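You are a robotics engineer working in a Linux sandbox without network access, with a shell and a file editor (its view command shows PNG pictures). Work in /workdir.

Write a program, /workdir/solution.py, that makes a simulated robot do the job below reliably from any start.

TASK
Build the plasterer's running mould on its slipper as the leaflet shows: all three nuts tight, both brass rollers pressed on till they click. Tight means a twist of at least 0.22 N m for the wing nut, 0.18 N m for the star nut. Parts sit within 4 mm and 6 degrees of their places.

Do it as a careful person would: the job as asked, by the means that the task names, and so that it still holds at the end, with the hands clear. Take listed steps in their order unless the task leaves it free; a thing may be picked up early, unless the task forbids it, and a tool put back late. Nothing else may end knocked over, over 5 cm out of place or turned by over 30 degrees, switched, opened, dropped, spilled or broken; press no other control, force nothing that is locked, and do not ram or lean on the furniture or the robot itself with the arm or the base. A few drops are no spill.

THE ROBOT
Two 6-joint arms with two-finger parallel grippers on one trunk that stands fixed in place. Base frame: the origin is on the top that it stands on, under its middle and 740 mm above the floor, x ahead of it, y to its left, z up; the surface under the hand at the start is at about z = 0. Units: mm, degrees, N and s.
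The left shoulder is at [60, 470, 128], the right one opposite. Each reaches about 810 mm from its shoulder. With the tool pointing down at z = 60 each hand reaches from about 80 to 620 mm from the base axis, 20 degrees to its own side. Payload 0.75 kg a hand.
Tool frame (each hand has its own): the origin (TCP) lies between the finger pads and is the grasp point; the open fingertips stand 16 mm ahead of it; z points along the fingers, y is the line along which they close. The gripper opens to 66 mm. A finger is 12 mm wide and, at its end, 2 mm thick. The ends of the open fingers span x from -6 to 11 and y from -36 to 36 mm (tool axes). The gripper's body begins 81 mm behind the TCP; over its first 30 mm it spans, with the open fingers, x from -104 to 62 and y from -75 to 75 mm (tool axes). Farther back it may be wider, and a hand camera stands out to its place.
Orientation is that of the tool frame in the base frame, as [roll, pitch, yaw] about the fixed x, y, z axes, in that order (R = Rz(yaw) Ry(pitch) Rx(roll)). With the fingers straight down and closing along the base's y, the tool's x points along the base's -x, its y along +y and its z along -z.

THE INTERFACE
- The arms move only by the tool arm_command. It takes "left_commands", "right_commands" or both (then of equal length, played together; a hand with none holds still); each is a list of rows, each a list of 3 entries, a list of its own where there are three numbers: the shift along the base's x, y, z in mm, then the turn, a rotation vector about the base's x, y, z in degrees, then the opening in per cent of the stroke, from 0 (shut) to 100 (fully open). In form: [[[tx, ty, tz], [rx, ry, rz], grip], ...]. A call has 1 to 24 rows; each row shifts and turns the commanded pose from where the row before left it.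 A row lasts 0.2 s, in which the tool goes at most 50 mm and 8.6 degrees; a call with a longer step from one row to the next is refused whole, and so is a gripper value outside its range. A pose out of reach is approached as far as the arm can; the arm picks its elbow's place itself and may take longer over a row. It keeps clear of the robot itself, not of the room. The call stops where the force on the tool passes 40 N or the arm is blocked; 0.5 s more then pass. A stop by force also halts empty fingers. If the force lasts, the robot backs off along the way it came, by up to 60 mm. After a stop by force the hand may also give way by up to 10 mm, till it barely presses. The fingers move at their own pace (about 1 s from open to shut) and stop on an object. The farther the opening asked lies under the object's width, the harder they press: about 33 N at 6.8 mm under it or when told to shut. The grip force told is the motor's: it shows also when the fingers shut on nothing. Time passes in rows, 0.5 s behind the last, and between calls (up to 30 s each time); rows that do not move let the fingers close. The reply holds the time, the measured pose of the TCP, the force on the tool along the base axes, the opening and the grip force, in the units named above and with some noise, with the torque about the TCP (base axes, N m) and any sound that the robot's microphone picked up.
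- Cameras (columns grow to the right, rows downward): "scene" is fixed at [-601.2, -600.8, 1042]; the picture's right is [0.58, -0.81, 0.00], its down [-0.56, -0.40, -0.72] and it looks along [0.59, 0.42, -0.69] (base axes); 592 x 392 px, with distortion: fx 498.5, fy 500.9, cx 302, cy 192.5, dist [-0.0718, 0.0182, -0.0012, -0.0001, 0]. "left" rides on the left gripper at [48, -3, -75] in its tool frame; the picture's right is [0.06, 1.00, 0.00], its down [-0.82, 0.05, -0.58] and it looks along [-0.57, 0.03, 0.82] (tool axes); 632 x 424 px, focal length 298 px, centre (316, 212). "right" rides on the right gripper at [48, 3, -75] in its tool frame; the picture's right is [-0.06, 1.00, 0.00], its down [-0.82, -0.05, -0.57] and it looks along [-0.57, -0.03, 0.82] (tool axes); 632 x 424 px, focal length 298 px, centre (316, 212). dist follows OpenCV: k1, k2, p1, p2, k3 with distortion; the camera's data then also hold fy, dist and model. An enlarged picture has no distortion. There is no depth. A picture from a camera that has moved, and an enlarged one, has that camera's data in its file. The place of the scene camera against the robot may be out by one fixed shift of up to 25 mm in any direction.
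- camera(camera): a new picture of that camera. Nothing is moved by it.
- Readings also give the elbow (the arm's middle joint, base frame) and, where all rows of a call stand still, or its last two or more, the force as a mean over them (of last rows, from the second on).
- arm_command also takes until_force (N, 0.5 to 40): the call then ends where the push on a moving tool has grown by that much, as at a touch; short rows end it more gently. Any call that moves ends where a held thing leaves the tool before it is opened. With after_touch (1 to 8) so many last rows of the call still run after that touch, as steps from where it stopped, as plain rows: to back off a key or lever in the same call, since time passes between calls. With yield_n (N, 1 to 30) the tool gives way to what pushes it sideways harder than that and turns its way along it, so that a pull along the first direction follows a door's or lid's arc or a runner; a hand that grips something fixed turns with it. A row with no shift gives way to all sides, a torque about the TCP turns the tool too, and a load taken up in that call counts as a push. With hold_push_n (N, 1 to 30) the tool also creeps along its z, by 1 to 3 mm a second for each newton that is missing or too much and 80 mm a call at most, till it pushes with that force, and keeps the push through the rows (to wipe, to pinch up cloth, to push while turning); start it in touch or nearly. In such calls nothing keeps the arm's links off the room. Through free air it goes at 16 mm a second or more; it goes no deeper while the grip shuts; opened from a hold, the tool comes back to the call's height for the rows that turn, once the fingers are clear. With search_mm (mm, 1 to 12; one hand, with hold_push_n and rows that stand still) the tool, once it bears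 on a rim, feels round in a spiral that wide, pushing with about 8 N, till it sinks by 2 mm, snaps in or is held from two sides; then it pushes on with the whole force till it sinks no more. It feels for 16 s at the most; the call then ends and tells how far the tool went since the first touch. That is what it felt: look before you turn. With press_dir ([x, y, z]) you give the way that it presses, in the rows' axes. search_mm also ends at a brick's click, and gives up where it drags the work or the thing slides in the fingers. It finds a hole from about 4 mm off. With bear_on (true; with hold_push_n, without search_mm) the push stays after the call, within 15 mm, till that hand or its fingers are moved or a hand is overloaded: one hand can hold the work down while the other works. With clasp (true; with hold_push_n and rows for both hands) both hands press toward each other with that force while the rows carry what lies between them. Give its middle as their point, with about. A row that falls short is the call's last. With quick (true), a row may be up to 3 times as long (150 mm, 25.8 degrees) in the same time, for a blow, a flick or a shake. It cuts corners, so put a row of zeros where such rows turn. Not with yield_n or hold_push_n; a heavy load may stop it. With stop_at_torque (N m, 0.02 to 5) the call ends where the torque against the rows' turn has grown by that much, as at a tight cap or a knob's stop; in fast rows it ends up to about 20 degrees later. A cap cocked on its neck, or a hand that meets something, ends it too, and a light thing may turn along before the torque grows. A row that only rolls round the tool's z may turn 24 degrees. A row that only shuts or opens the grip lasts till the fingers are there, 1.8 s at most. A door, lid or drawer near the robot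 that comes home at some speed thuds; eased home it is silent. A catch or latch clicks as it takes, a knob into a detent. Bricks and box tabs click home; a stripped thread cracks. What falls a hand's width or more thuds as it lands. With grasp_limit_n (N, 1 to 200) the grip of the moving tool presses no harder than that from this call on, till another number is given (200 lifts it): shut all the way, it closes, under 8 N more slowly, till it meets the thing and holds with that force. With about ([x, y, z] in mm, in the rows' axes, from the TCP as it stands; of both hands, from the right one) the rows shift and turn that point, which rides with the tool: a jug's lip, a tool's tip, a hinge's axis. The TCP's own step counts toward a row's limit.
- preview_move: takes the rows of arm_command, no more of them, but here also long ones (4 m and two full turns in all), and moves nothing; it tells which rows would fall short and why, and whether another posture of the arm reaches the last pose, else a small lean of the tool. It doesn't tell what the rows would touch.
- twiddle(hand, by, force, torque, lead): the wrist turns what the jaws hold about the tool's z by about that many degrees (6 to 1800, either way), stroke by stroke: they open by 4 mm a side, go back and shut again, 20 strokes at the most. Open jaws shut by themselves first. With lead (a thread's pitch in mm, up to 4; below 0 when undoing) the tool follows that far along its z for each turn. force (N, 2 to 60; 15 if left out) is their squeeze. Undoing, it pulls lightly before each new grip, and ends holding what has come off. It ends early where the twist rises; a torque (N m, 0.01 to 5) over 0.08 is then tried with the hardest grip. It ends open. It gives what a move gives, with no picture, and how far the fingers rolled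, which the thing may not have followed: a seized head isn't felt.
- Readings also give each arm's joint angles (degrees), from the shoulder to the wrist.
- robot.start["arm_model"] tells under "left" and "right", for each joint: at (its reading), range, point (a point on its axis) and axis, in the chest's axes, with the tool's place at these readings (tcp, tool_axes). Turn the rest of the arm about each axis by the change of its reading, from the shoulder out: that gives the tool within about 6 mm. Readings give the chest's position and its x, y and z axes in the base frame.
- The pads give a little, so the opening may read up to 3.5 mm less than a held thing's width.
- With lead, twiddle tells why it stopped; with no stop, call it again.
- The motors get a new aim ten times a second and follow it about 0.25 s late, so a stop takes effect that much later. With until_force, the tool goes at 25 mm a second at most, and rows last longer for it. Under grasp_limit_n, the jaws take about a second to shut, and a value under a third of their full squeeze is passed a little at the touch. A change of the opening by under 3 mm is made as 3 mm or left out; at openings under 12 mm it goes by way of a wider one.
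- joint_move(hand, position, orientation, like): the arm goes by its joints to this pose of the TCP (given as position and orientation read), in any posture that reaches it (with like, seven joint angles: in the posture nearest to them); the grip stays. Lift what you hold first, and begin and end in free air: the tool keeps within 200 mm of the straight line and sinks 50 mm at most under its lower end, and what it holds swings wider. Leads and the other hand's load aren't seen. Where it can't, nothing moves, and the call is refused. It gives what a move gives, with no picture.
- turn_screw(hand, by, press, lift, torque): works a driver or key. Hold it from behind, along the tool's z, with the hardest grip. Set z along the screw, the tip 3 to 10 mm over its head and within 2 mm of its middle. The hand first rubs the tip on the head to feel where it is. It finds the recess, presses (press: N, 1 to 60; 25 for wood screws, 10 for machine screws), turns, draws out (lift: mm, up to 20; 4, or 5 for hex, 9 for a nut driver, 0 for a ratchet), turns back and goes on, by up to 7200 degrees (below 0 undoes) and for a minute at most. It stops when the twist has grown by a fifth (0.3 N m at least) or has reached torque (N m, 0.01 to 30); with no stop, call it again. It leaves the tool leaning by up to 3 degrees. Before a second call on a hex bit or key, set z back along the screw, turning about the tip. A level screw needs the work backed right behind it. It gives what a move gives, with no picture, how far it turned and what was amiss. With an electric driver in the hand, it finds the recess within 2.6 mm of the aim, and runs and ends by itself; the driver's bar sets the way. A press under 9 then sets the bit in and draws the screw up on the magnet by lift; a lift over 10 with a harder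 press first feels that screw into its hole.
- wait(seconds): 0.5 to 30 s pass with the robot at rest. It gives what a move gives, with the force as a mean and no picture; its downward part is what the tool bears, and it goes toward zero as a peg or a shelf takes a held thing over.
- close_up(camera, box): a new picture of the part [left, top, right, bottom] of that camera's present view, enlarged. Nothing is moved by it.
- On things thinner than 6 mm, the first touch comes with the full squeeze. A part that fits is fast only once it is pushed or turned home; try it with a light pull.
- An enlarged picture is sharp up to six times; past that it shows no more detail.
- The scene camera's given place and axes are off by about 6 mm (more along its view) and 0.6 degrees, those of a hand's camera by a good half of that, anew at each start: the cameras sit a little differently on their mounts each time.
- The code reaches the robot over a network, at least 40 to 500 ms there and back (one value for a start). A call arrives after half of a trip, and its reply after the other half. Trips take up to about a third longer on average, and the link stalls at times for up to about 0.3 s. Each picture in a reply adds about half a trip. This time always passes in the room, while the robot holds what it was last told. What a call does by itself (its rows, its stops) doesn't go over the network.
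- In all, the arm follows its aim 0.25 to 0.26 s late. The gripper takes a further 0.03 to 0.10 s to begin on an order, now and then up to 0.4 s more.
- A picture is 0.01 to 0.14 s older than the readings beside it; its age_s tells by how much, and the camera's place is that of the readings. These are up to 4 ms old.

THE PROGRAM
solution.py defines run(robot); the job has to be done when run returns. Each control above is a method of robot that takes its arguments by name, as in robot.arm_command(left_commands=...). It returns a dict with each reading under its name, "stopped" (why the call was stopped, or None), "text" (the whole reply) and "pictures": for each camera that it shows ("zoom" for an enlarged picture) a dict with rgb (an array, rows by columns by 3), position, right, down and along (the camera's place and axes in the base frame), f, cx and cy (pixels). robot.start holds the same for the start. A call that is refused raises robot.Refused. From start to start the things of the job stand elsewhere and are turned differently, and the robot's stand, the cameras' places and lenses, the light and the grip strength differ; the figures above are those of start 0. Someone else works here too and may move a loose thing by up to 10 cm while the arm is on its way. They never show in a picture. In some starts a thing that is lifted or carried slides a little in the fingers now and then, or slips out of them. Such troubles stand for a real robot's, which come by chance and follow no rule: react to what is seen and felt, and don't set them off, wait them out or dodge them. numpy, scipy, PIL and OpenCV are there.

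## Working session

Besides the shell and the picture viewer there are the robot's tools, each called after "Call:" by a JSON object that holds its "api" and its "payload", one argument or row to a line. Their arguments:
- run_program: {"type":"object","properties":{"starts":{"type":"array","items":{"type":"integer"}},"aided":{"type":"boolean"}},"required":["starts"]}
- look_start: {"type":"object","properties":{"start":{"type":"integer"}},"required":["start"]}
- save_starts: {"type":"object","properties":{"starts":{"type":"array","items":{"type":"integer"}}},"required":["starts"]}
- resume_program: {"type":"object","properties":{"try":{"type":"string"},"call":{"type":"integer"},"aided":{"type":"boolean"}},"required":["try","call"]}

Start 0 reads:
time: 0.0
left_position: [396.1, 469.2, 249.1]
left_orientation: [179.9, -0.9, 179.9]
left_force: [0.1, 0.1, 0.5]
left_torque: [-0.05, 0.02, -0.02]
left_opening: 66.1
left_finger_force: 0.0
left_joint angles: [0.2, -3.8, 0.0, 90.4, -0.1, 94.3, 0.1]
left_elbow: [100.0, 470.0, 430.8]
right_position: [309.5, -349.5, 254.8]
right_orientation: [-179.8, -0.7, 180.0]
right_force: [0.1, 0.0, 0.5]
right_torque: [0.0, -0.02, 0.04]
right_opening: 66.1
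right_finger_force: 0.1
right_joint angles: [25.7, -14.8, 0.0, 100.7, 0.2, 94.9, 25.6]
right_elbow: [42.0, -478.1, 433.2]
chest position: [0.1, -0.0, 128.1]
chest axes: [[1.0, -0.0004, 0.0], [0.0004, 1.0, 0.0], [0.0, 0.0, 1.0]]
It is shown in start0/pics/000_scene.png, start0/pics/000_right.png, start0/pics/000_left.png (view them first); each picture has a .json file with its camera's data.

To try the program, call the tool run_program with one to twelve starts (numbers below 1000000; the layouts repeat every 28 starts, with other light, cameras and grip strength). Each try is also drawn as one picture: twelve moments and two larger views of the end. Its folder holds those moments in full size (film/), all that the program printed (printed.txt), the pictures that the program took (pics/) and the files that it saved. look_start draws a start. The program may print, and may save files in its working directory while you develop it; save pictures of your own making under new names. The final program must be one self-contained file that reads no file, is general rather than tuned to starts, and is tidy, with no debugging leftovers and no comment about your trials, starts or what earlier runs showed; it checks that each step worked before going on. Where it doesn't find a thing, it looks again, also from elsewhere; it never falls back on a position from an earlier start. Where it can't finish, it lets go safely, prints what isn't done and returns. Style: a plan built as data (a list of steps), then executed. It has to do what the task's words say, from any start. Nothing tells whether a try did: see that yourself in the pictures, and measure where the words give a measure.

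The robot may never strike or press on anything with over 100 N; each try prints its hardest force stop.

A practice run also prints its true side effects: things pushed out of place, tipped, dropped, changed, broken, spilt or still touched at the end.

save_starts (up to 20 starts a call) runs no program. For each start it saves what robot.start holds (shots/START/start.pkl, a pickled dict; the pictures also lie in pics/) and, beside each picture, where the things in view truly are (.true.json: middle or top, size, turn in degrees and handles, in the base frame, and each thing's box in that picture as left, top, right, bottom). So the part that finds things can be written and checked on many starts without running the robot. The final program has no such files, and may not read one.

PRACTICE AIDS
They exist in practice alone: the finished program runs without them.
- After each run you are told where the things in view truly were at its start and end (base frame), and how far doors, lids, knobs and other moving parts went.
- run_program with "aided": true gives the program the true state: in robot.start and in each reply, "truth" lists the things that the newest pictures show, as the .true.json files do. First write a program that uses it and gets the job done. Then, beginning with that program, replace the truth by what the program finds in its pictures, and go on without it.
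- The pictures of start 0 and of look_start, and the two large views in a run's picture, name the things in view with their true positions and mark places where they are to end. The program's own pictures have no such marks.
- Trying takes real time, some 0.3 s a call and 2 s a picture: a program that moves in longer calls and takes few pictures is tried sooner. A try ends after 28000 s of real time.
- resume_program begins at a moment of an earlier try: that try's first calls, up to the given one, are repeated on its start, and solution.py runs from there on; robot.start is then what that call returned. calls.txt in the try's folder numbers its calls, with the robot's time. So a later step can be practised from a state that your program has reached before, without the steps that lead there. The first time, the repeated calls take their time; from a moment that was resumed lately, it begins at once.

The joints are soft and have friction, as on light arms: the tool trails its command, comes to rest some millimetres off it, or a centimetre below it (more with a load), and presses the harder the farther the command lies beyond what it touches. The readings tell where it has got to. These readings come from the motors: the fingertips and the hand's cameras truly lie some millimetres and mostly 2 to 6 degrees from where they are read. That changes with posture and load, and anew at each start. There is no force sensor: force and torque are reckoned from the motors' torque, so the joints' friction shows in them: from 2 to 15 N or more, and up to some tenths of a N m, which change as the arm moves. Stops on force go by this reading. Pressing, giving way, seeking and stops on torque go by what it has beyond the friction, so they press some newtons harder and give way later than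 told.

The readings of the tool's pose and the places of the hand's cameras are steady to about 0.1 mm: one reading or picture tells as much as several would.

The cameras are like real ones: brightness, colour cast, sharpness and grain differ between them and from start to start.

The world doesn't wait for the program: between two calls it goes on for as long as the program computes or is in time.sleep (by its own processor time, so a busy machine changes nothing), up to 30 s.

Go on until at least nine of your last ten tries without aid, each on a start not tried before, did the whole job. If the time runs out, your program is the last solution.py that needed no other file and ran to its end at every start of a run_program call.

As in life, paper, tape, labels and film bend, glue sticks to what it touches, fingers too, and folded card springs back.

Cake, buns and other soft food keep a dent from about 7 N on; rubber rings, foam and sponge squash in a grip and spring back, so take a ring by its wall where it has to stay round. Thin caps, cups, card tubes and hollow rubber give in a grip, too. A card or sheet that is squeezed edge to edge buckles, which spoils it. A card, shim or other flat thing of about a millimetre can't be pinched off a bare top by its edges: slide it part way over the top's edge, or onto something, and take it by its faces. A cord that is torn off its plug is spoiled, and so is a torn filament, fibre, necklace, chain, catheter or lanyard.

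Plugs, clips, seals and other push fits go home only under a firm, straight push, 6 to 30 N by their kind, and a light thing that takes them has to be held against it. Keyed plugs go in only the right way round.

```bash
cd /workdir; ls -laR . | head -50; cat start0/pics/*.json; nproc; free -g; python3 -c "import numpy, scipy, cv2, PIL; print(numpy.__version__, scipy.__version__, cv2.__version__, PIL.__version__)"
```

```text
.:
total 16
drwxr-xr-x  4 agent agent 4096 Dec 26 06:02 .
drwxr-xr-x 22 root  root  4096 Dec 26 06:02 ..
drwxr-xr-x  2 agent agent 4096 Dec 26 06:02 pics
drwxr-xr-x  3 agent agent 4096 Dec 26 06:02 start0

./pics:
total 8
drwxr-xr-x 2 agent agent 4096 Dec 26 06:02 .
drwxr-xr-x 4 agent agent 4096 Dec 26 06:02 ..

./start0:
total 12
drwxr-xr-x 3 agent agent 4096 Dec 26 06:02 .
drwxr-xr-x 4 agent agent 4096 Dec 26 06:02 ..
drwxr-xr-x 2 agent agent 4096 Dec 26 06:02 pics

./start0/pics:
total 996
drwxr-xr-x 2 agent agent   4096 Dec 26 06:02 .
drwxr-xr-x 3 agent agent   4096 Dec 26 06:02 ..
-rw-r--r-- 1 agent agent    192 Jan  1  1970 000_left.json
-rw-r--r-- 1 agent agent 306198 Jan  1  1970 000_left.png
-rw-r--r-- 1 agent agent    197 Jan  1  1970 000_right.json
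-rw-r--r-- 1 agent agent 349478 Jan  1  1970 000_right.png
-rw-r--r-- 1 agent agent    278 Jan  1  1970 000_scene.json
-rw-r--r-- 1 agent agent 339469 Jan  1  1970 000_scene.png
{"position": [349.0, 466.5, 325.0], "right": [-0.06, 0.9982, 0.0032], "down": [0.8252, 0.0478, 0.5628], "along": [0.5617, 0.0363, -0.8265], "f": 297.6, "cx": 316.0, "cy": 212.0, "age_s": 0.07}{"position": [262.4, -346.5, 330.5], "right": [0.058, 0.9983, -0.0037], "down": [0.8241, -0.0457, 0.5645], "along": [0.5634, -0.0357, -0.8254], "f": 297.6, "cx": 316.0, "cy": 212.0, "age_s": 0.078}{"position": [-601.2, -600.8, 1042.0], "right": [0.5812, -0.8138, 0.0], "down": [-0.5612, -0.4008, -0.7241], "along": [0.5893, 0.4209, -0.6897], "f": 498.5, "cx": 302.0, "cy": 192.5, "fy": 500.9, "dist": [-0.0718, 0.0182, -0.0012, -0.0001, 0], "model": "radial", "age_s": 0.095}2
               total        used        free      shared  buff/cache   available
Mem:               3           0           3           0           0           3
Swap:              0           0           0
2.3.5 1.16.1 4.12.0 12.3.0
```

View /workdir/start0/pics/000_scene.png

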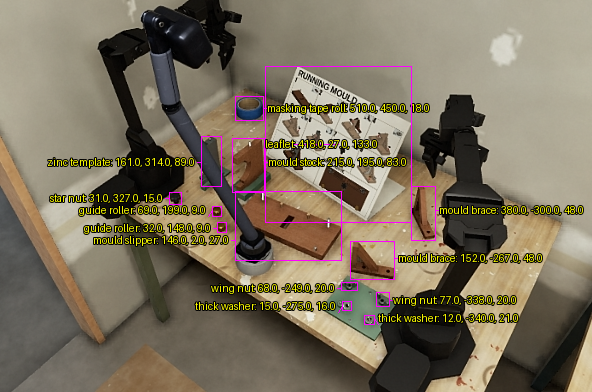

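View /workdir/start0/pics/000_right.png

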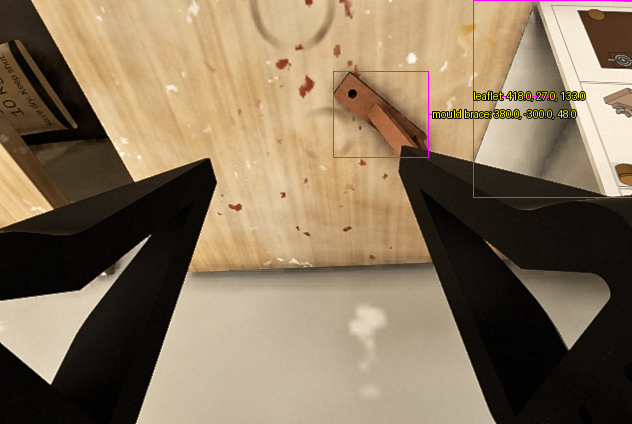

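View /workdir/start0/pics/000_left.png

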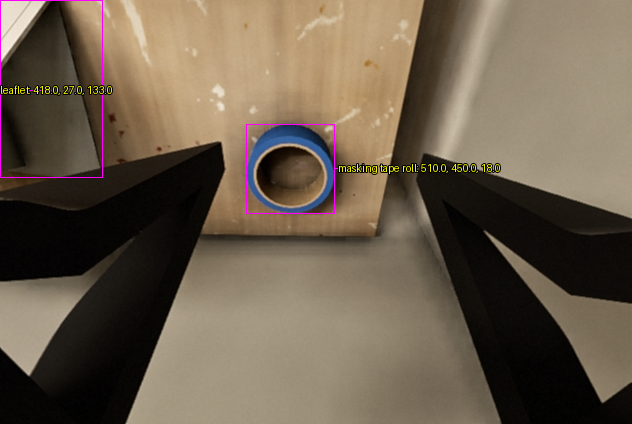

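Call:
{"api": "save_starts", "payload": {
  "starts": [0,1,2,3,4,5,6,7,8,9,10,11,12,13]
}}

```text
shots/0: start.pkl, pics/000_scene.true.json, pics/000_right.true.json, pics/000_left.true.json
shots/1: start.pkl, pics/000_scene.true.json, pics/000_right.true.json, pics/000_left.true.json
shots/2: start.pkl, pics/000_scene.true.json, pics/000_right.true.json, pics/000_left.true.json
shots/3: start.pkl, pics/000_scene.true.json, pics/000_right.true.json, pics/000_left.true.json
shots/4: start.pkl, pics/000_scene.true.json, pics/000_right.true.json, pics/000_left.true.json
shots/5: start.pkl, pics/000_scene.true.json, pics/000_right.true.json, pics/000_left.true.json
shots/6: start.pkl, pics/000_scene.true.json, pics/000_right.true.json, pics/000_left.true.json
shots/7: start.pkl, pics/000_scene.true.json, pics/000_right.true.json, pics/000_left.true.json
shots/8: start.pkl, pics/000_scene.true.json, pics/000_right.true.json, pics/000_left.true.json
shots/9: start.pkl, pics/000_scene.true.json, pics/000_right.true.json, pics/000_left.true.json
shots/10: start.pkl, pics/000_scene.true.json, pics/000_right.true.json, pics/000_left.true.json
shots/11: start.pkl, pics/000_scene.true.json, pics/000_right.true.json, pics/000_left.true.json
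shots/12: start.pkl, pics/000_scene.true.json, pics/000_right.true.json, pics/000_left.true.json
shots/13: start.pkl, pics/000_scene.true.json, pics/000_right.true.json, pics/000_left.true.json
```

```bash
cd /workdir; cat > solution.py <<'E'
import numpy as np, pickle
from PIL import Image
def run(robot):
    s=robot.start
    print({k:v for k,v in s.items() if k not in('pictures',)})
    for i,b in enumerate([[255,60,420,225],[285,60,385,126],[320,80,420,146],[270,105,370,171],[310,125,410,191],[290,155,390,221],[230,185,350,265],[160,130,280,240],[330,235,430,345],[390,175,470,245]]):
        r=robot.close_up(camera='scene',box=b)
        print(r['text']); print({k:(v if k!='rgb' else v.shape) for k,v in r['pictures']['zoom'].items()})
E
```

```text
(no output)
```

Call:
{"api": "run_program", "payload": {
  "starts": [0],
  "aided": true
}}

```text
start 0: the program ran to its end; ended at 1 s after 10 calls; force stops 0; side effects: none; picture: runs/002_start0/film.png
truly, at the start (base frame, mm): mould slipper middle [146.0, 2.0, 27.0], turned -84.0 degrees; mould stock middle [215.0, 195.0, 83.0], turned -90.0 degrees; zinc template middle [161.0, 314.0, 89.0], turned -90.0 degrees; mould brace middle [152.0, -267.0, 48.0], turned -66.0 degrees; thick washer middle [15.0, -275.0, 16.0], turned -93.0 degrees; mould brace middle [380.0, -300.0, 48.0], turned -133.0 degrees; thick washer middle [12.0, -340.0, 21.0], turned -90.0 degrees; wing nut middle [68.0, -249.0, 20.0], turned -59.0 degrees; guide roller middle [69.0, 199.0, 9.0], turned -110.0 degrees; wing nut middle [77.0, -338.0, 20.0], turned -109.0 degrees; guide roller middle [32.0, 148.0, 9.0], turned -111.0 degrees; star nut middle [31.0, 327.0, 15.0], turned -90.0 degrees; masking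 tape roll middle [510.0, 450.0, 18.0], turned -90.0 degrees; leaflet middle [418.0, 27.0, 133.0], turned -98.0 degrees
truly, at the end (base frame, mm): mould slipper middle [146.0, 2.0, 27.0], turned -84.0 degrees; mould stock middle [215.0, 195.0, 83.0], turned -90.0 degrees; zinc template middle [161.0, 314.0, 89.0], turned -90.0 degrees; mould brace middle [152.0, -267.0, 48.0], turned -66.0 degrees; thick washer middle [15.0, -275.0, 16.0], turned -93.0 degrees; mould brace middle [380.0, -300.0, 48.0], turned -133.0 degrees; thick washer middle [12.0, -340.0, 21.0], turned -90.0 degrees; wing nut middle [68.0, -249.0, 20.0], turned -59.0 degrees; guide roller middle [69.0, 199.0, 9.0], turned -110.0 degrees; wing nut middle [77.0, -338.0, 20.0], turned -109.0 degrees; guide roller middle [32.0, 148.0, 9.0], turned -111.0 degrees; star nut middle [31.0, 327.0, 15.0], turned -90.0 degrees; masking tape roll middle [510.0, 450.0, 18.0], turned -90.0 degrees; leaflet middle [418.0, 27.0, 133.0], turned -98.0 degrees
 'f': 2932.1, 'cx': 100.5, 'cy': 781.1, 'age_s': 0.068, 'rgb': (393, 592, 3)}
5.87 times; it has an f, cx and cy of its own
{'position': array([-601.2, -600.8, 1042. ]), 'right': array([ 0.5812, -0.8138,  0.    ]), 'down': array([-0.5612, -0.4008, -0.7241]), 'along': array([ 0.5893,  0.4209, -0.6897]), 'f': 2927.1, 'cx': -106.0, 'cy': 662.8, 'age_s': 0.081, 'rgb': (393, 592, 3)}
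5.90 times; it has an f, cx and cy of its own
{'position': array([-601.2, -600.8, 1042. ]), 'right': array([ 0.5812, -0.8138,  0.    ]), 'down': array([-0.5612, -0.4008, -0.7241]), 'along': array([ 0.5893,  0.4209, -0.6897]), 'f': 2942.1, 'cx': 189.2, 'cy': 516.9, 'age_s': 0.07, 'rgb': (393, 592, 3)}
5.90 times; it has an f, cx and cy of its own
{'position': array([-601.2, -600.8, 1042. ]), 'right': array([ 0.5812, -0.8138,  0.    ]), 'down': array([-0.5612, -0.4008, -0.7241]), 'along': array([ 0.5893,  0.4209, -0.6897]), 'f': 2939.6, 'cx': -47.5, 'cy': 399.1, 'age_s': 0.093, 'rgb': (393, 592, 3)}
5.91 times; it has an f, cx and cy of its own
{'position': array([-601.2, -600.8, 1042. ]), 'right': array([ 0.5812, -0.8138,  0.    ]), 'down': array([-0.5612, -0.4008, -0.7241]), 'along': array([ 0.5893,  0.4209, -0.6897]), 'f': 2944.6, 'cx': 70.6, 'cy': 222.5, 'age_s': 0.073, 'rgb': (393, 592, 3)}
4.91 times; it has an f, cx and cy of its own
{'position': array([-601.2, -600.8, 1042. ]), 'right': array([ 0.5812, -0.8138,  0.    ]), 'down': array([-0.5612, -0.4008, -0.7241]), 'along': array([ 0.5893,  0.4209, -0.6897]), 'f': 2449.9, 'cx': 355.2, 'cy': 36.5, 'age_s': 0.096, 'rgb': (393, 592, 3)}
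3.56 times; it has an f, cx and cy of its own
{'position': array([-601.2, -600.8, 1042. ]), 'right': array([ 0.5812, -0.8138,  0.    ]), 'down': array([-0.5612, -0.4008, -0.7241]), 'along': array([ 0.5893,  0.4209, -0.6897]), 'f': 1776.6, 'cx': 589.7, 'cy': 222.7, 'age_s': 0.075, 'rgb': (393, 592, 3)}
3.53 times; it has an f, cx and cy of its own
{'position': array([-601.2, -600.8, 1042. ]), 'right': array([ 0.5812, -0.8138,  0.    ]), 'down': array([-0.5612, -0.4008, -0.7241]), 'along': array([ 0.5893,  0.4209, -0.6897]), 'f': 1757.4, 'cx': 18.1, 'cy': -149.3, 'age_s': 0.088, 'rgb': (393, 592, 3)}
5.59 times; it has an f, cx and cy of its own
{'position': array([-601.2, -600.8, 1042. ]), 'right': array([ 0.5812, -0.8138,  0.    ]), 'down': array([-0.5612, -0.4008, -0.7241]), 'along': array([ 0.5893,  0.4209, -0.6897]), 'f': 2787.1, 'cx': -424.6, 'cy': 97.5, 'age_s': 0.078, 'rgb': (393, 592, 3)}
```

```bash
cd /workdir; ls -R runs | head -60; head -c 9000 runs/002_start0/printed.txt; cat shots/0/pics/000_scene.true.json
```

```text
runs:
002_start0

runs/002_start0:
calls.txt
film
film.png
pics
printed.txt
solution.py

runs/002_start0/film:
00_0s.png
01_0s.png
02_0s.png
03_0s.png
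04_0s.png
05_0s.png
06_1s.png
07_1s.png
08_1s.png
09_1s.png
10_1s.png
11_1s.png

runs/002_start0/pics:
000_left.json
000_left.png
000_right.json
000_right.png
000_scene.json
000_scene.png
001_zoom.json
001_zoom.png
002_zoom.json
002_zoom.png
003_zoom.json
003_zoom.png
004_zoom.json
004_zoom.png
005_zoom.json
005_zoom.png
006_zoom.json
006_zoom.png
007_zoom.json
007_zoom.png
008_zoom.json
008_zoom.png
009_zoom.json
009_zoom.png
010_zoom.json
010_zoom.png
{'stopped': None, 'text': 'time: 0.0\nleft_position: [396.1, 469.2, 249.1]\nleft_orientation: [179.9, -0.9, 179.9]\nleft_force: [0.1, 0.1, 0.5]\nleft_torque: [-0.05, 0.02, -0.02]\nleft_opening: 66.1\nleft_finger_force: 0.0\nleft_joint angles: [0.2, -3.8, 0.0, 90.4, -0.1, 94.3, 0.1]\nleft_elbow: [100.0, 470.0, 430.8]\nright_position: [309.5, -349.5, 254.8]\nright_orientation: [-179.8, -0.7, 180.0]\nright_force: [0.1, 0.0, 0.5]\nright_torque: [0.0, -0.02, 0.04]\nright_opening: 66.1\nright_finger_force: 0.1\nright_joint angles: [25.7, -14.8, 0.0, 100.7, 0.2, 94.9, 25.6]\nright_elbow: [42.0, -478.1, 433.2]\nchest position: [0.1, -0.0, 128.1]\nchest axes: [[1.0, -0.0004, 0.0], [0.0004, 1.0, 0.0], [0.0, 0.0, 1.0]]', 'time': 0.0, 'left_position': [396.1, 469.2, 249.1], 'left_orientation': [179.9, -0.9, 179.9], 'left_force': [0.1, 0.1, 0.5], 'left_torque': [-0.05, 0.02, -0.02], 'left_opening': 66.1, 'left_finger_force': 0.0, 'left_joint angles': [0.2, -3.8, 0.0, 90.4, -0.1, 94.3, 0.1], 'left_elbow': [100.0, 470.0, 430.8], 'right_position': [309.5, -349.5, 254.8], 'right_orientation': [-179.8, -0.7, 180.0], 'right_force': [0.1, 0.0, 0.5], 'right_torque': [0.0, -0.02, 0.04], 'right_opening': 66.1, 'right_finger_force': 0.1, 'right_joint angles': [25.7, -14.8, 0.0, 100.7, 0.2, 94.9, 25.6], 'right_elbow': [42.0, -478.1, 433.2], 'chest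 position': [0.1, -0.0, 128.1], 'chest axes': [[1.0, -0.0004, 0.0], [0.0004, 1.0, 0.0], [0.0, 0.0, 1.0]], 'truth': [{'name': 'mould slipper', 'centre': [146.0, 2.0, 27.0], 'size': [280.0, 116.0, 53.0], 'yaw': -84.0, 'tilt': 0, 'foot_top_z': [0.0, 53.0]}, {'name': 'mould stock', 'centre': [215.0, 195.0, 83.0], 'size': [18.0, 110.0, 158.0], 'yaw': -90.0, 'tilt': 0, 'foot_top_z': [4.0, 162.0]}, {'name': 'zinc template', 'centre': [161.0, 314.0, 89.0], 'size': [21.0, 81.0, 149.0], 'yaw': -90.0, 'tilt': 0, 'foot_top_z': [14.0, 163.0]}, {'name': 'mould brace', 'centre': [152.0, -267.0, 48.0], 'size': [112.0, 28.0, 95.0], 'yaw': -66.0, 'tilt': 0, 'foot_top_z': [0.0, 95.0]}, {'name': 'thick washer', 'centre': [15.0, -275.0, 16.0], 'size': [21.0, 21.0, 5.0], 'yaw': -93.0, 'tilt': 32, 'foot_top_z': [7.0, 25.0]}, {'name': 'mould brace', 'centre': [380.0, -300.0, 48.0], 'size': [112.0, 28.0, 95.0], 'yaw': -133.0, 'tilt': 0, 'foot_top_z': [0.0, 95.0]}, {'name': 'thick washer', 'centre': [12.0, -340.0, 21.0], 'size': [21.0, 21.0, 5.0], 'yaw': -90.0, 'tilt': 0, 'foot_top_z': [18.0, 23.0]}, {'name': 'wing nut', 'centre': [68.0, -249.0, 20.0], 'size': [42.0, 15.0, 23.0], 'yaw': -59.0, 'tilt': 0, 'foot_top_z': [8.0, 31.0]}, {'name': 'guide roller', 'centre': [69.0, 199.0, 9.0], 'size': [24.0, 24.0, 18.0], 'yaw': -110.0, 'tilt': 0, 'foot_top_z': [0.0, 18.0]}, {'name': 'wing nut', 'centre': [77.0, -338.0, 20.0], 'size': [42.0, 15.0, 23.0], 'yaw': -109.0, 'tilt': 0, 'foot_top_z': [8.0, 31.0]}, {'name': 'guide roller', 'centre': [32.0, 148.0, 9.0], 'size': [24.0, 24.0, 18.0], 'yaw': -111.0, 'tilt': 0, 'foot_top_z': [0.0, 18.0]}, {'name': 'star nut', 'centre': [31.0, 327.0, 15.0], 'size': [34.0, 29.0, 29.0], 'yaw': -90.0, 'tilt': 0, 'foot_top_z': [0.0, 29.0]}, {'name': 'masking tape roll', 'centre':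 [510.0, 450.0, 18.0], 'size': [96.0, 96.0, 36.0], 'yaw': -90.0, 'tilt': 0, 'foot_top_z': [0.0, 36.0]}, {'name': 'leaflet', 'centre': [418.0, 27.0, 133.0], 'size': [420.0, 193.0, 265.0], 'yaw': -98.0, 'tilt': 0, 'foot_top_z': [0.0, 265.0]}], 'arm_model': {'left': {'at': [0.18, -3.79, 0.0, 90.42, -0.12, 94.29, 0.07], 'range': [[-175.0, 175.0], [-104.0, 70.0], [0.0, 0.0], [2.0, 178.0], [-175.0, 175.0], [-105.0, 126.0], [-175.0, 175.0]], 'point': [[60.0, 470.0, -48.0], [60.0, 470.0, 0.0], [60.0, 470.0, 0.0], [99.6, 469.9, 303.3], [299.2, 469.3, 315.1], [399.1, 468.9, 321.0], [397.4, 469.2, 216.3]], 'axis': [[0.0, 0.0, -1.0], [0.0031, 1.0, 0.0], [0.0, 0.0, 0.0], [0.0031, 1.0, 0.0], [-0.9983, 0.0031, -0.0589], [0.003, 1.0, 0.0021], [0.016, -0.0022, 0.9999]], 'slides': [False, False, False, False, False, False, False], 'tcp': [395.9, 469.4, 121.3], 'tool_axes': [[-0.9999, 0.0009, 0.0152], [0.0009, 1.0, 0.0022], [-0.0152, 0.0022, -0.9999]]}, 'right': {'at': [25.66, -14.84, 0.0, 100.73, 0.2, 94.89, 25.6], 'range': [[-175.0, 175.0], [-104.0, 70.0], [0.0, 0.0], [2.0, 178.0], [-175.0, 175.0], [-105.0, 126.0], [-175.0, 175.0]], 'point': [[60.0, -470.0, -48.0], [60.0, -470.0, 0.0], [60.0, -470.0, 0.0], [42.6, -478.3, 305.3], [222.4, -391.9, 319.6], [312.4, -348.7, 326.8], [310.9, -349.0, 222.0]], 'axis': [[0.0, 0.0, 1.0], [-0.4331, 0.9013, 0.0], [0.0, 0.0, 0.0], [-0.4331, 0.9013, 0.0], [0.899, 0.432, 0.0716], [-0.4333, 0.9012, 0.0035], [-0.0138, -0.0028, -0.9999]], 'slides': [False, False, False, False, False, False, False], 'tcp': [309.7, -349.3, 127.0], 'tool_axes': [[-0.9999, -0.0005, 0.013], [-0.0005, 1.0, -0.0028], [-0.013, -0.0028, -0.9999]]}}}
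2.37 times; it has an f, cx and cy of its own
{'position': array([-601.2, -600.8, 1042. ]), 'right': array([ 0.5812, -0.8138,  0.    ]), 'down': array([-0.5612, -0.4008, -0.7241]), 'along': array([ 0.5893,  0.4209, -0.6897]), 'f': 1183.1, 'cx': 210.7, 'cy': 315.3, 'age_s': 0.078, 'rgb': (393, 592, 3)}
5.88 times; it has an f, cx and cy of its own
{'position': array([-601.2, -600.8, 1042. ]), 'right': array([ 0.5812, -0.8138,  0.    ]), 'down': array([-0.5612, -0.4008, -0.7241]), 'along': array([ 0.5893,  0.4209, -0.6897]), 'f': 2932.1, 'cx': 100.5, 'cy': 781.1, 'age_s': 0.068, 'rgb': (393, 592, 3)}
5.87 times; it has an f, cx and cy of its own
{'position': array([-601.2, -600.8, 1042. ]), 'right': array([ 0.5812, -0.8138,  0.    ]), 'down': array([-0.5612, -0.4008, -0.7241]), 'along': array([ 0.5893,  0.4209, -0.6897]), 'f': 2927.1, 'cx': -106.0, 'cy': 662.8, 'age_s': 0.081, 'rgb': (393, 592, 3)}
5.90 times; it has an f, cx and cy of its own
{'position': array([-601.2, -600.8, 1042. ]), 'right': array([ 0.5812, -0.8138,  0.    ]), 'down': array([-0.5612, -0.4008, -0.7241]), 'along': array([ 0.5893,  0.4209, -0.6897]), 'f': 2942.1, 'cx': 189.2, 'cy': 516.9, 'age_s': 0.07, 'rgb': (393, 592, 3)}
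5.90 times; it has an f, cx and cy of its own
{'position': array([-601.2, -600.8, 1042. ]), 'right': array([ 0.5812, -0.8138,  0.    ]), 'down': array([-0.5612, -0.4008, -0.7241]), 'along': array([ 0.5893,  0.4209, -0.6897]), 'f': 2939.6, 'cx': -47.5, 'cy': 399.1, 'age_s': 0.093, 'rgb': (393, 592, 3)}
5.91 times; it has an f, cx and cy of its own
{'position': array([-601.2, -600.8, 1042. ]), 'right': array([ 0.5812, -0.8138,  0.    ]), 'down': array([-0.5612, -0.4008, -0.7241]), 'along': array([ 0.5893,  0.4209, -0.6897]), 'f': 2944.6, 'cx': 70.6, 'cy': 222.5, 'age_s': 0.073, 'rgb': (393, 592, 3)}
4.91 times; it has an f, cx and cy of its own
{'position': array([-601.2, -600.8, 1042. ]), 'right': array([ 0.5812, -0.8138,  0.    ]), 'down': array([-0.5612, -0.4008, -0.7241]), 'along': array([ 0.5893,  0.4209, -0.6897]), 'f': 2449.9, 'cx': 355.2, 'cy': 36.5, 'age_s': 0.096, 'rgb': (393, 592, 3)}
3.56 times; it has an f, cx and cy of its own
{'position': array([-601.2, -600.8, 1042. ]), 'right': array([ 0.5812, -0.8138,  0.    ]), 'down': array([-0.5612, -0.4008, -0.7241]), 'along': array([ 0.5893,  0.4209, -0.6897]), 'f': 1776.6, 'cx': 589.7, 'cy': 222.7, 'age_s': 0.075, 'rgb': (393, 592, 3)}
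3.53 times; it has an f, cx and cy of its own
{'position': array([-601.2, -600.8, 1042. ]), 'right': array([ 0.5812, -0.8138,  0.    ]), 'down': array([-0.5612, -0.4008, -0.7241]), 'along': array([ 0.5893,  0.4209, -0.6897]), 'f': 1757.4, 'cx': 18.1, 'cy': -149.3, 'age_s': 0.088, 'rgb': (393, 592, 3)}
5.59 times; it has an f, cx and cy of its own
{'position': array([-601.2, -600.8, 1042. ]), 'right': array([ 0.5812, -0.8138,  0.    ]), 'down': array([-0.5612, -0.4008, -0.7241]), 'along': array([ 0.5893,  0.4209, -0.6897]), 'f': 2787.1, 'cx': -424.6, 'cy': 97.5, 'age_s': 0.078, 'rgb': (393, 592, 3)}
{"time_s": 0.0, "things": [{"name": "mould slipper", "centre": [146.0, 2.0, 27.0], "size": [280.0, 116.0, 53.0], "yaw": -84.0, "tilt": 0, "foot_top_z": [0.0, 53.0], "box": [235, 191, 341, 260]}, {"name": "mould stock", "centre": [215.0, 195.0, 83.0], "size": [18.0, 110.0, 158.0], "yaw": -90.0, "tilt": 0, "foot_top_z": [4.0, 162.0], "box": [232, 138, 264, 192]}, {"name": "zinc template", "centre": [161.0, 314.0, 89.0], "size": [21.0, 81.0, 149.0], "yaw": -90.0, "tilt": 0, "foot_top_z": [14.0, 163.0], "box": [201, 136, 221, 186]}, {"name": "mould brace", "centre": [152.0, -267.0, 48.0], "size": [112.0, 28.0, 95.0], "yaw": -66.0, "tilt": 0, "foot_top_z": [0.0, 95.0], "box": [350, 241, 394, 279]}, {"name": "thick washer", "centre": [15.0, -275.0, 16.0], "size": [21.0, 21.0, 5.0], "yaw": -93.0, "tilt": 32, "foot_top_z": [7.0, 25.0], "box": [342, 301, 351, 310]}, {"name": "mould brace", "centre": [380.0, -300.0, 48.0], "size": [112.0, 28.0, 95.0], "yaw": -133.0, "tilt": 0, "foot_top_z": [0.0, 95.0], "box": [411, 186, 435, 240]}, {"name": "thick washer", "centre": [12.0, -340.0, 21.0], "size": [21.0, 21.0, 5.0], "yaw": -90.0, "tilt": 0, "foot_top_z": [18.0, 23.0], "box": [364, 315, 374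, 324]}, {"name": "wing nut", "centre": [68.0, -249.0, 20.0], "size": [42.0, 15.0, 23.0], "yaw": -59.0, "tilt": 0, "foot_top_z": [8.0, 31.0], "box": [341, 282, 357, 290]}, {"name": "guide roller", "centre": [69.0, 199.0, 9.0], "size": [24.0, 24.0, 18.0], "yaw": -110.0, "tilt": 0, "foot_top_z": [0.0, 18.0], "box": [212, 206, 221, 216]}, {"name": "wing nut", "centre": [77.0, -338.0, 20.0], "size": [42.0, 15.0, 23.0], "yaw": -109.0, "tilt": 0, "foot_top_z": [8.0, 31.0], "box": [376, 292, 389, 306]}, {"name": "guide roller", "centre": [32.0, 148.0, 9.0], "size": [24.0, 24.0, 18.0], "yaw": -111.0, "tilt": 0, "foot_top_z": [0.0, 18.0], "box": [217, 222, 226, 232]}, {"name": "star nut", "centre": [31.0, 327.0, 15.0], "size": [34.0, 29.0, 29.0], "yaw": -90.0, "tilt": 0, "foot_top_z": [0.0, 29.0], "box": [169, 192, 181, 204]}, {"name": "masking tape roll", "centre": [510.0, 450.0, 18.0], "size": [96.0, 96.0, 36.0], "yaw": -90.0, "tilt": 0, "foot_top_z": [0.0, 36.0], "box": [235, 96, 263, 120]}, {"name": "leaflet", "centre": [418.0, 27.0, 133.0], "size": [420.0, 193.0, 265.0], "yaw": -98.0, "tilt": 0, "foot_top_z": [0.0, 265.0], "box": [265, 66, 411, 222]}]}
```

View /workdir/runs/002_start0/film.png

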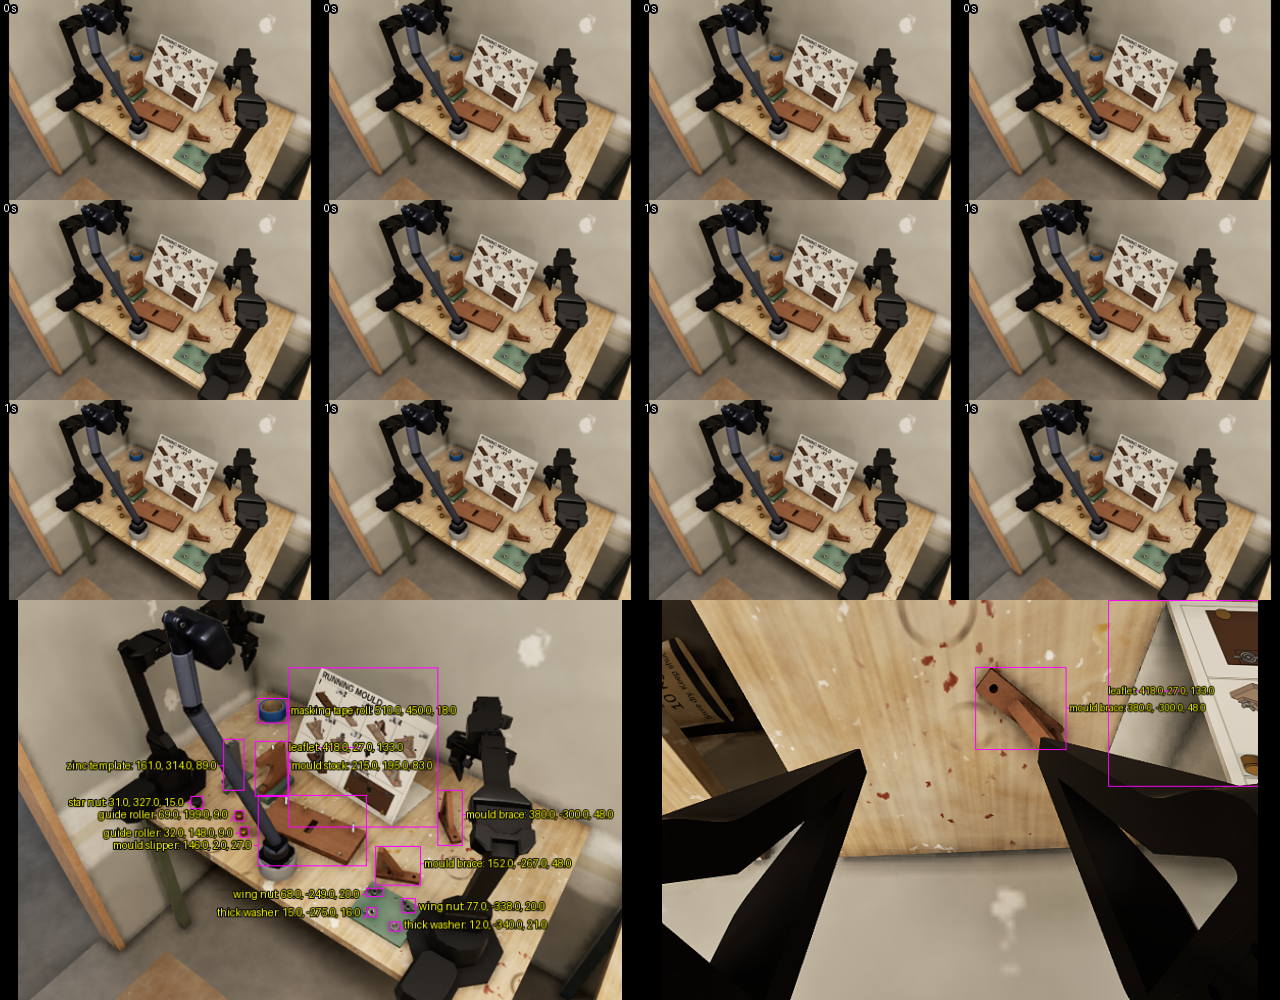

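```bash
cd /workdir; mkdir -p v; cat > mont.py <<'E'
import sys
from PIL import Image, ImageDraw
def mont(files,out,cols=2,scale=1.0,label=True):
    ims=[Image.open(f).convert('RGB') if isinstance(f,str) else Image.fromarray(f) for f in files]
    if scale!=1: ims=[i.resize((int(i.width*scale),int(i.height*scale)),Image.LANCZOS) for i in ims]
    w=max(i.width for i in ims);h=max(i.height for i in ims)
    rows=(len(ims)+cols-1)//cols
    M=Image.new('RGB',(w*cols,h*rows))
    for k,i in enumerate(ims):
        if label and isinstance(files[k],str):
            ImageDraw.Draw(i).text((3,3),'/'.join(files[k].split('/')[-3:]),fill=(255,255,0))
        M.paste(i,((k%cols)*w,(k//cols)*h))
    M.save(out)
if __name__=='__main__':
    mont(sys.argv[4:],sys.argv[1],int(sys.argv[2]),float(sys.argv[3]))
E
P=runs/002_start0/pics; python3 mont.py v/a.png 2 1.3 $P/00[1-6]_zoom.png; python3 mont.py v/b.png 2 1.3 $P/00[7-9]_zoom.png $P/010_zoom.png
```

```text
(no output)
```

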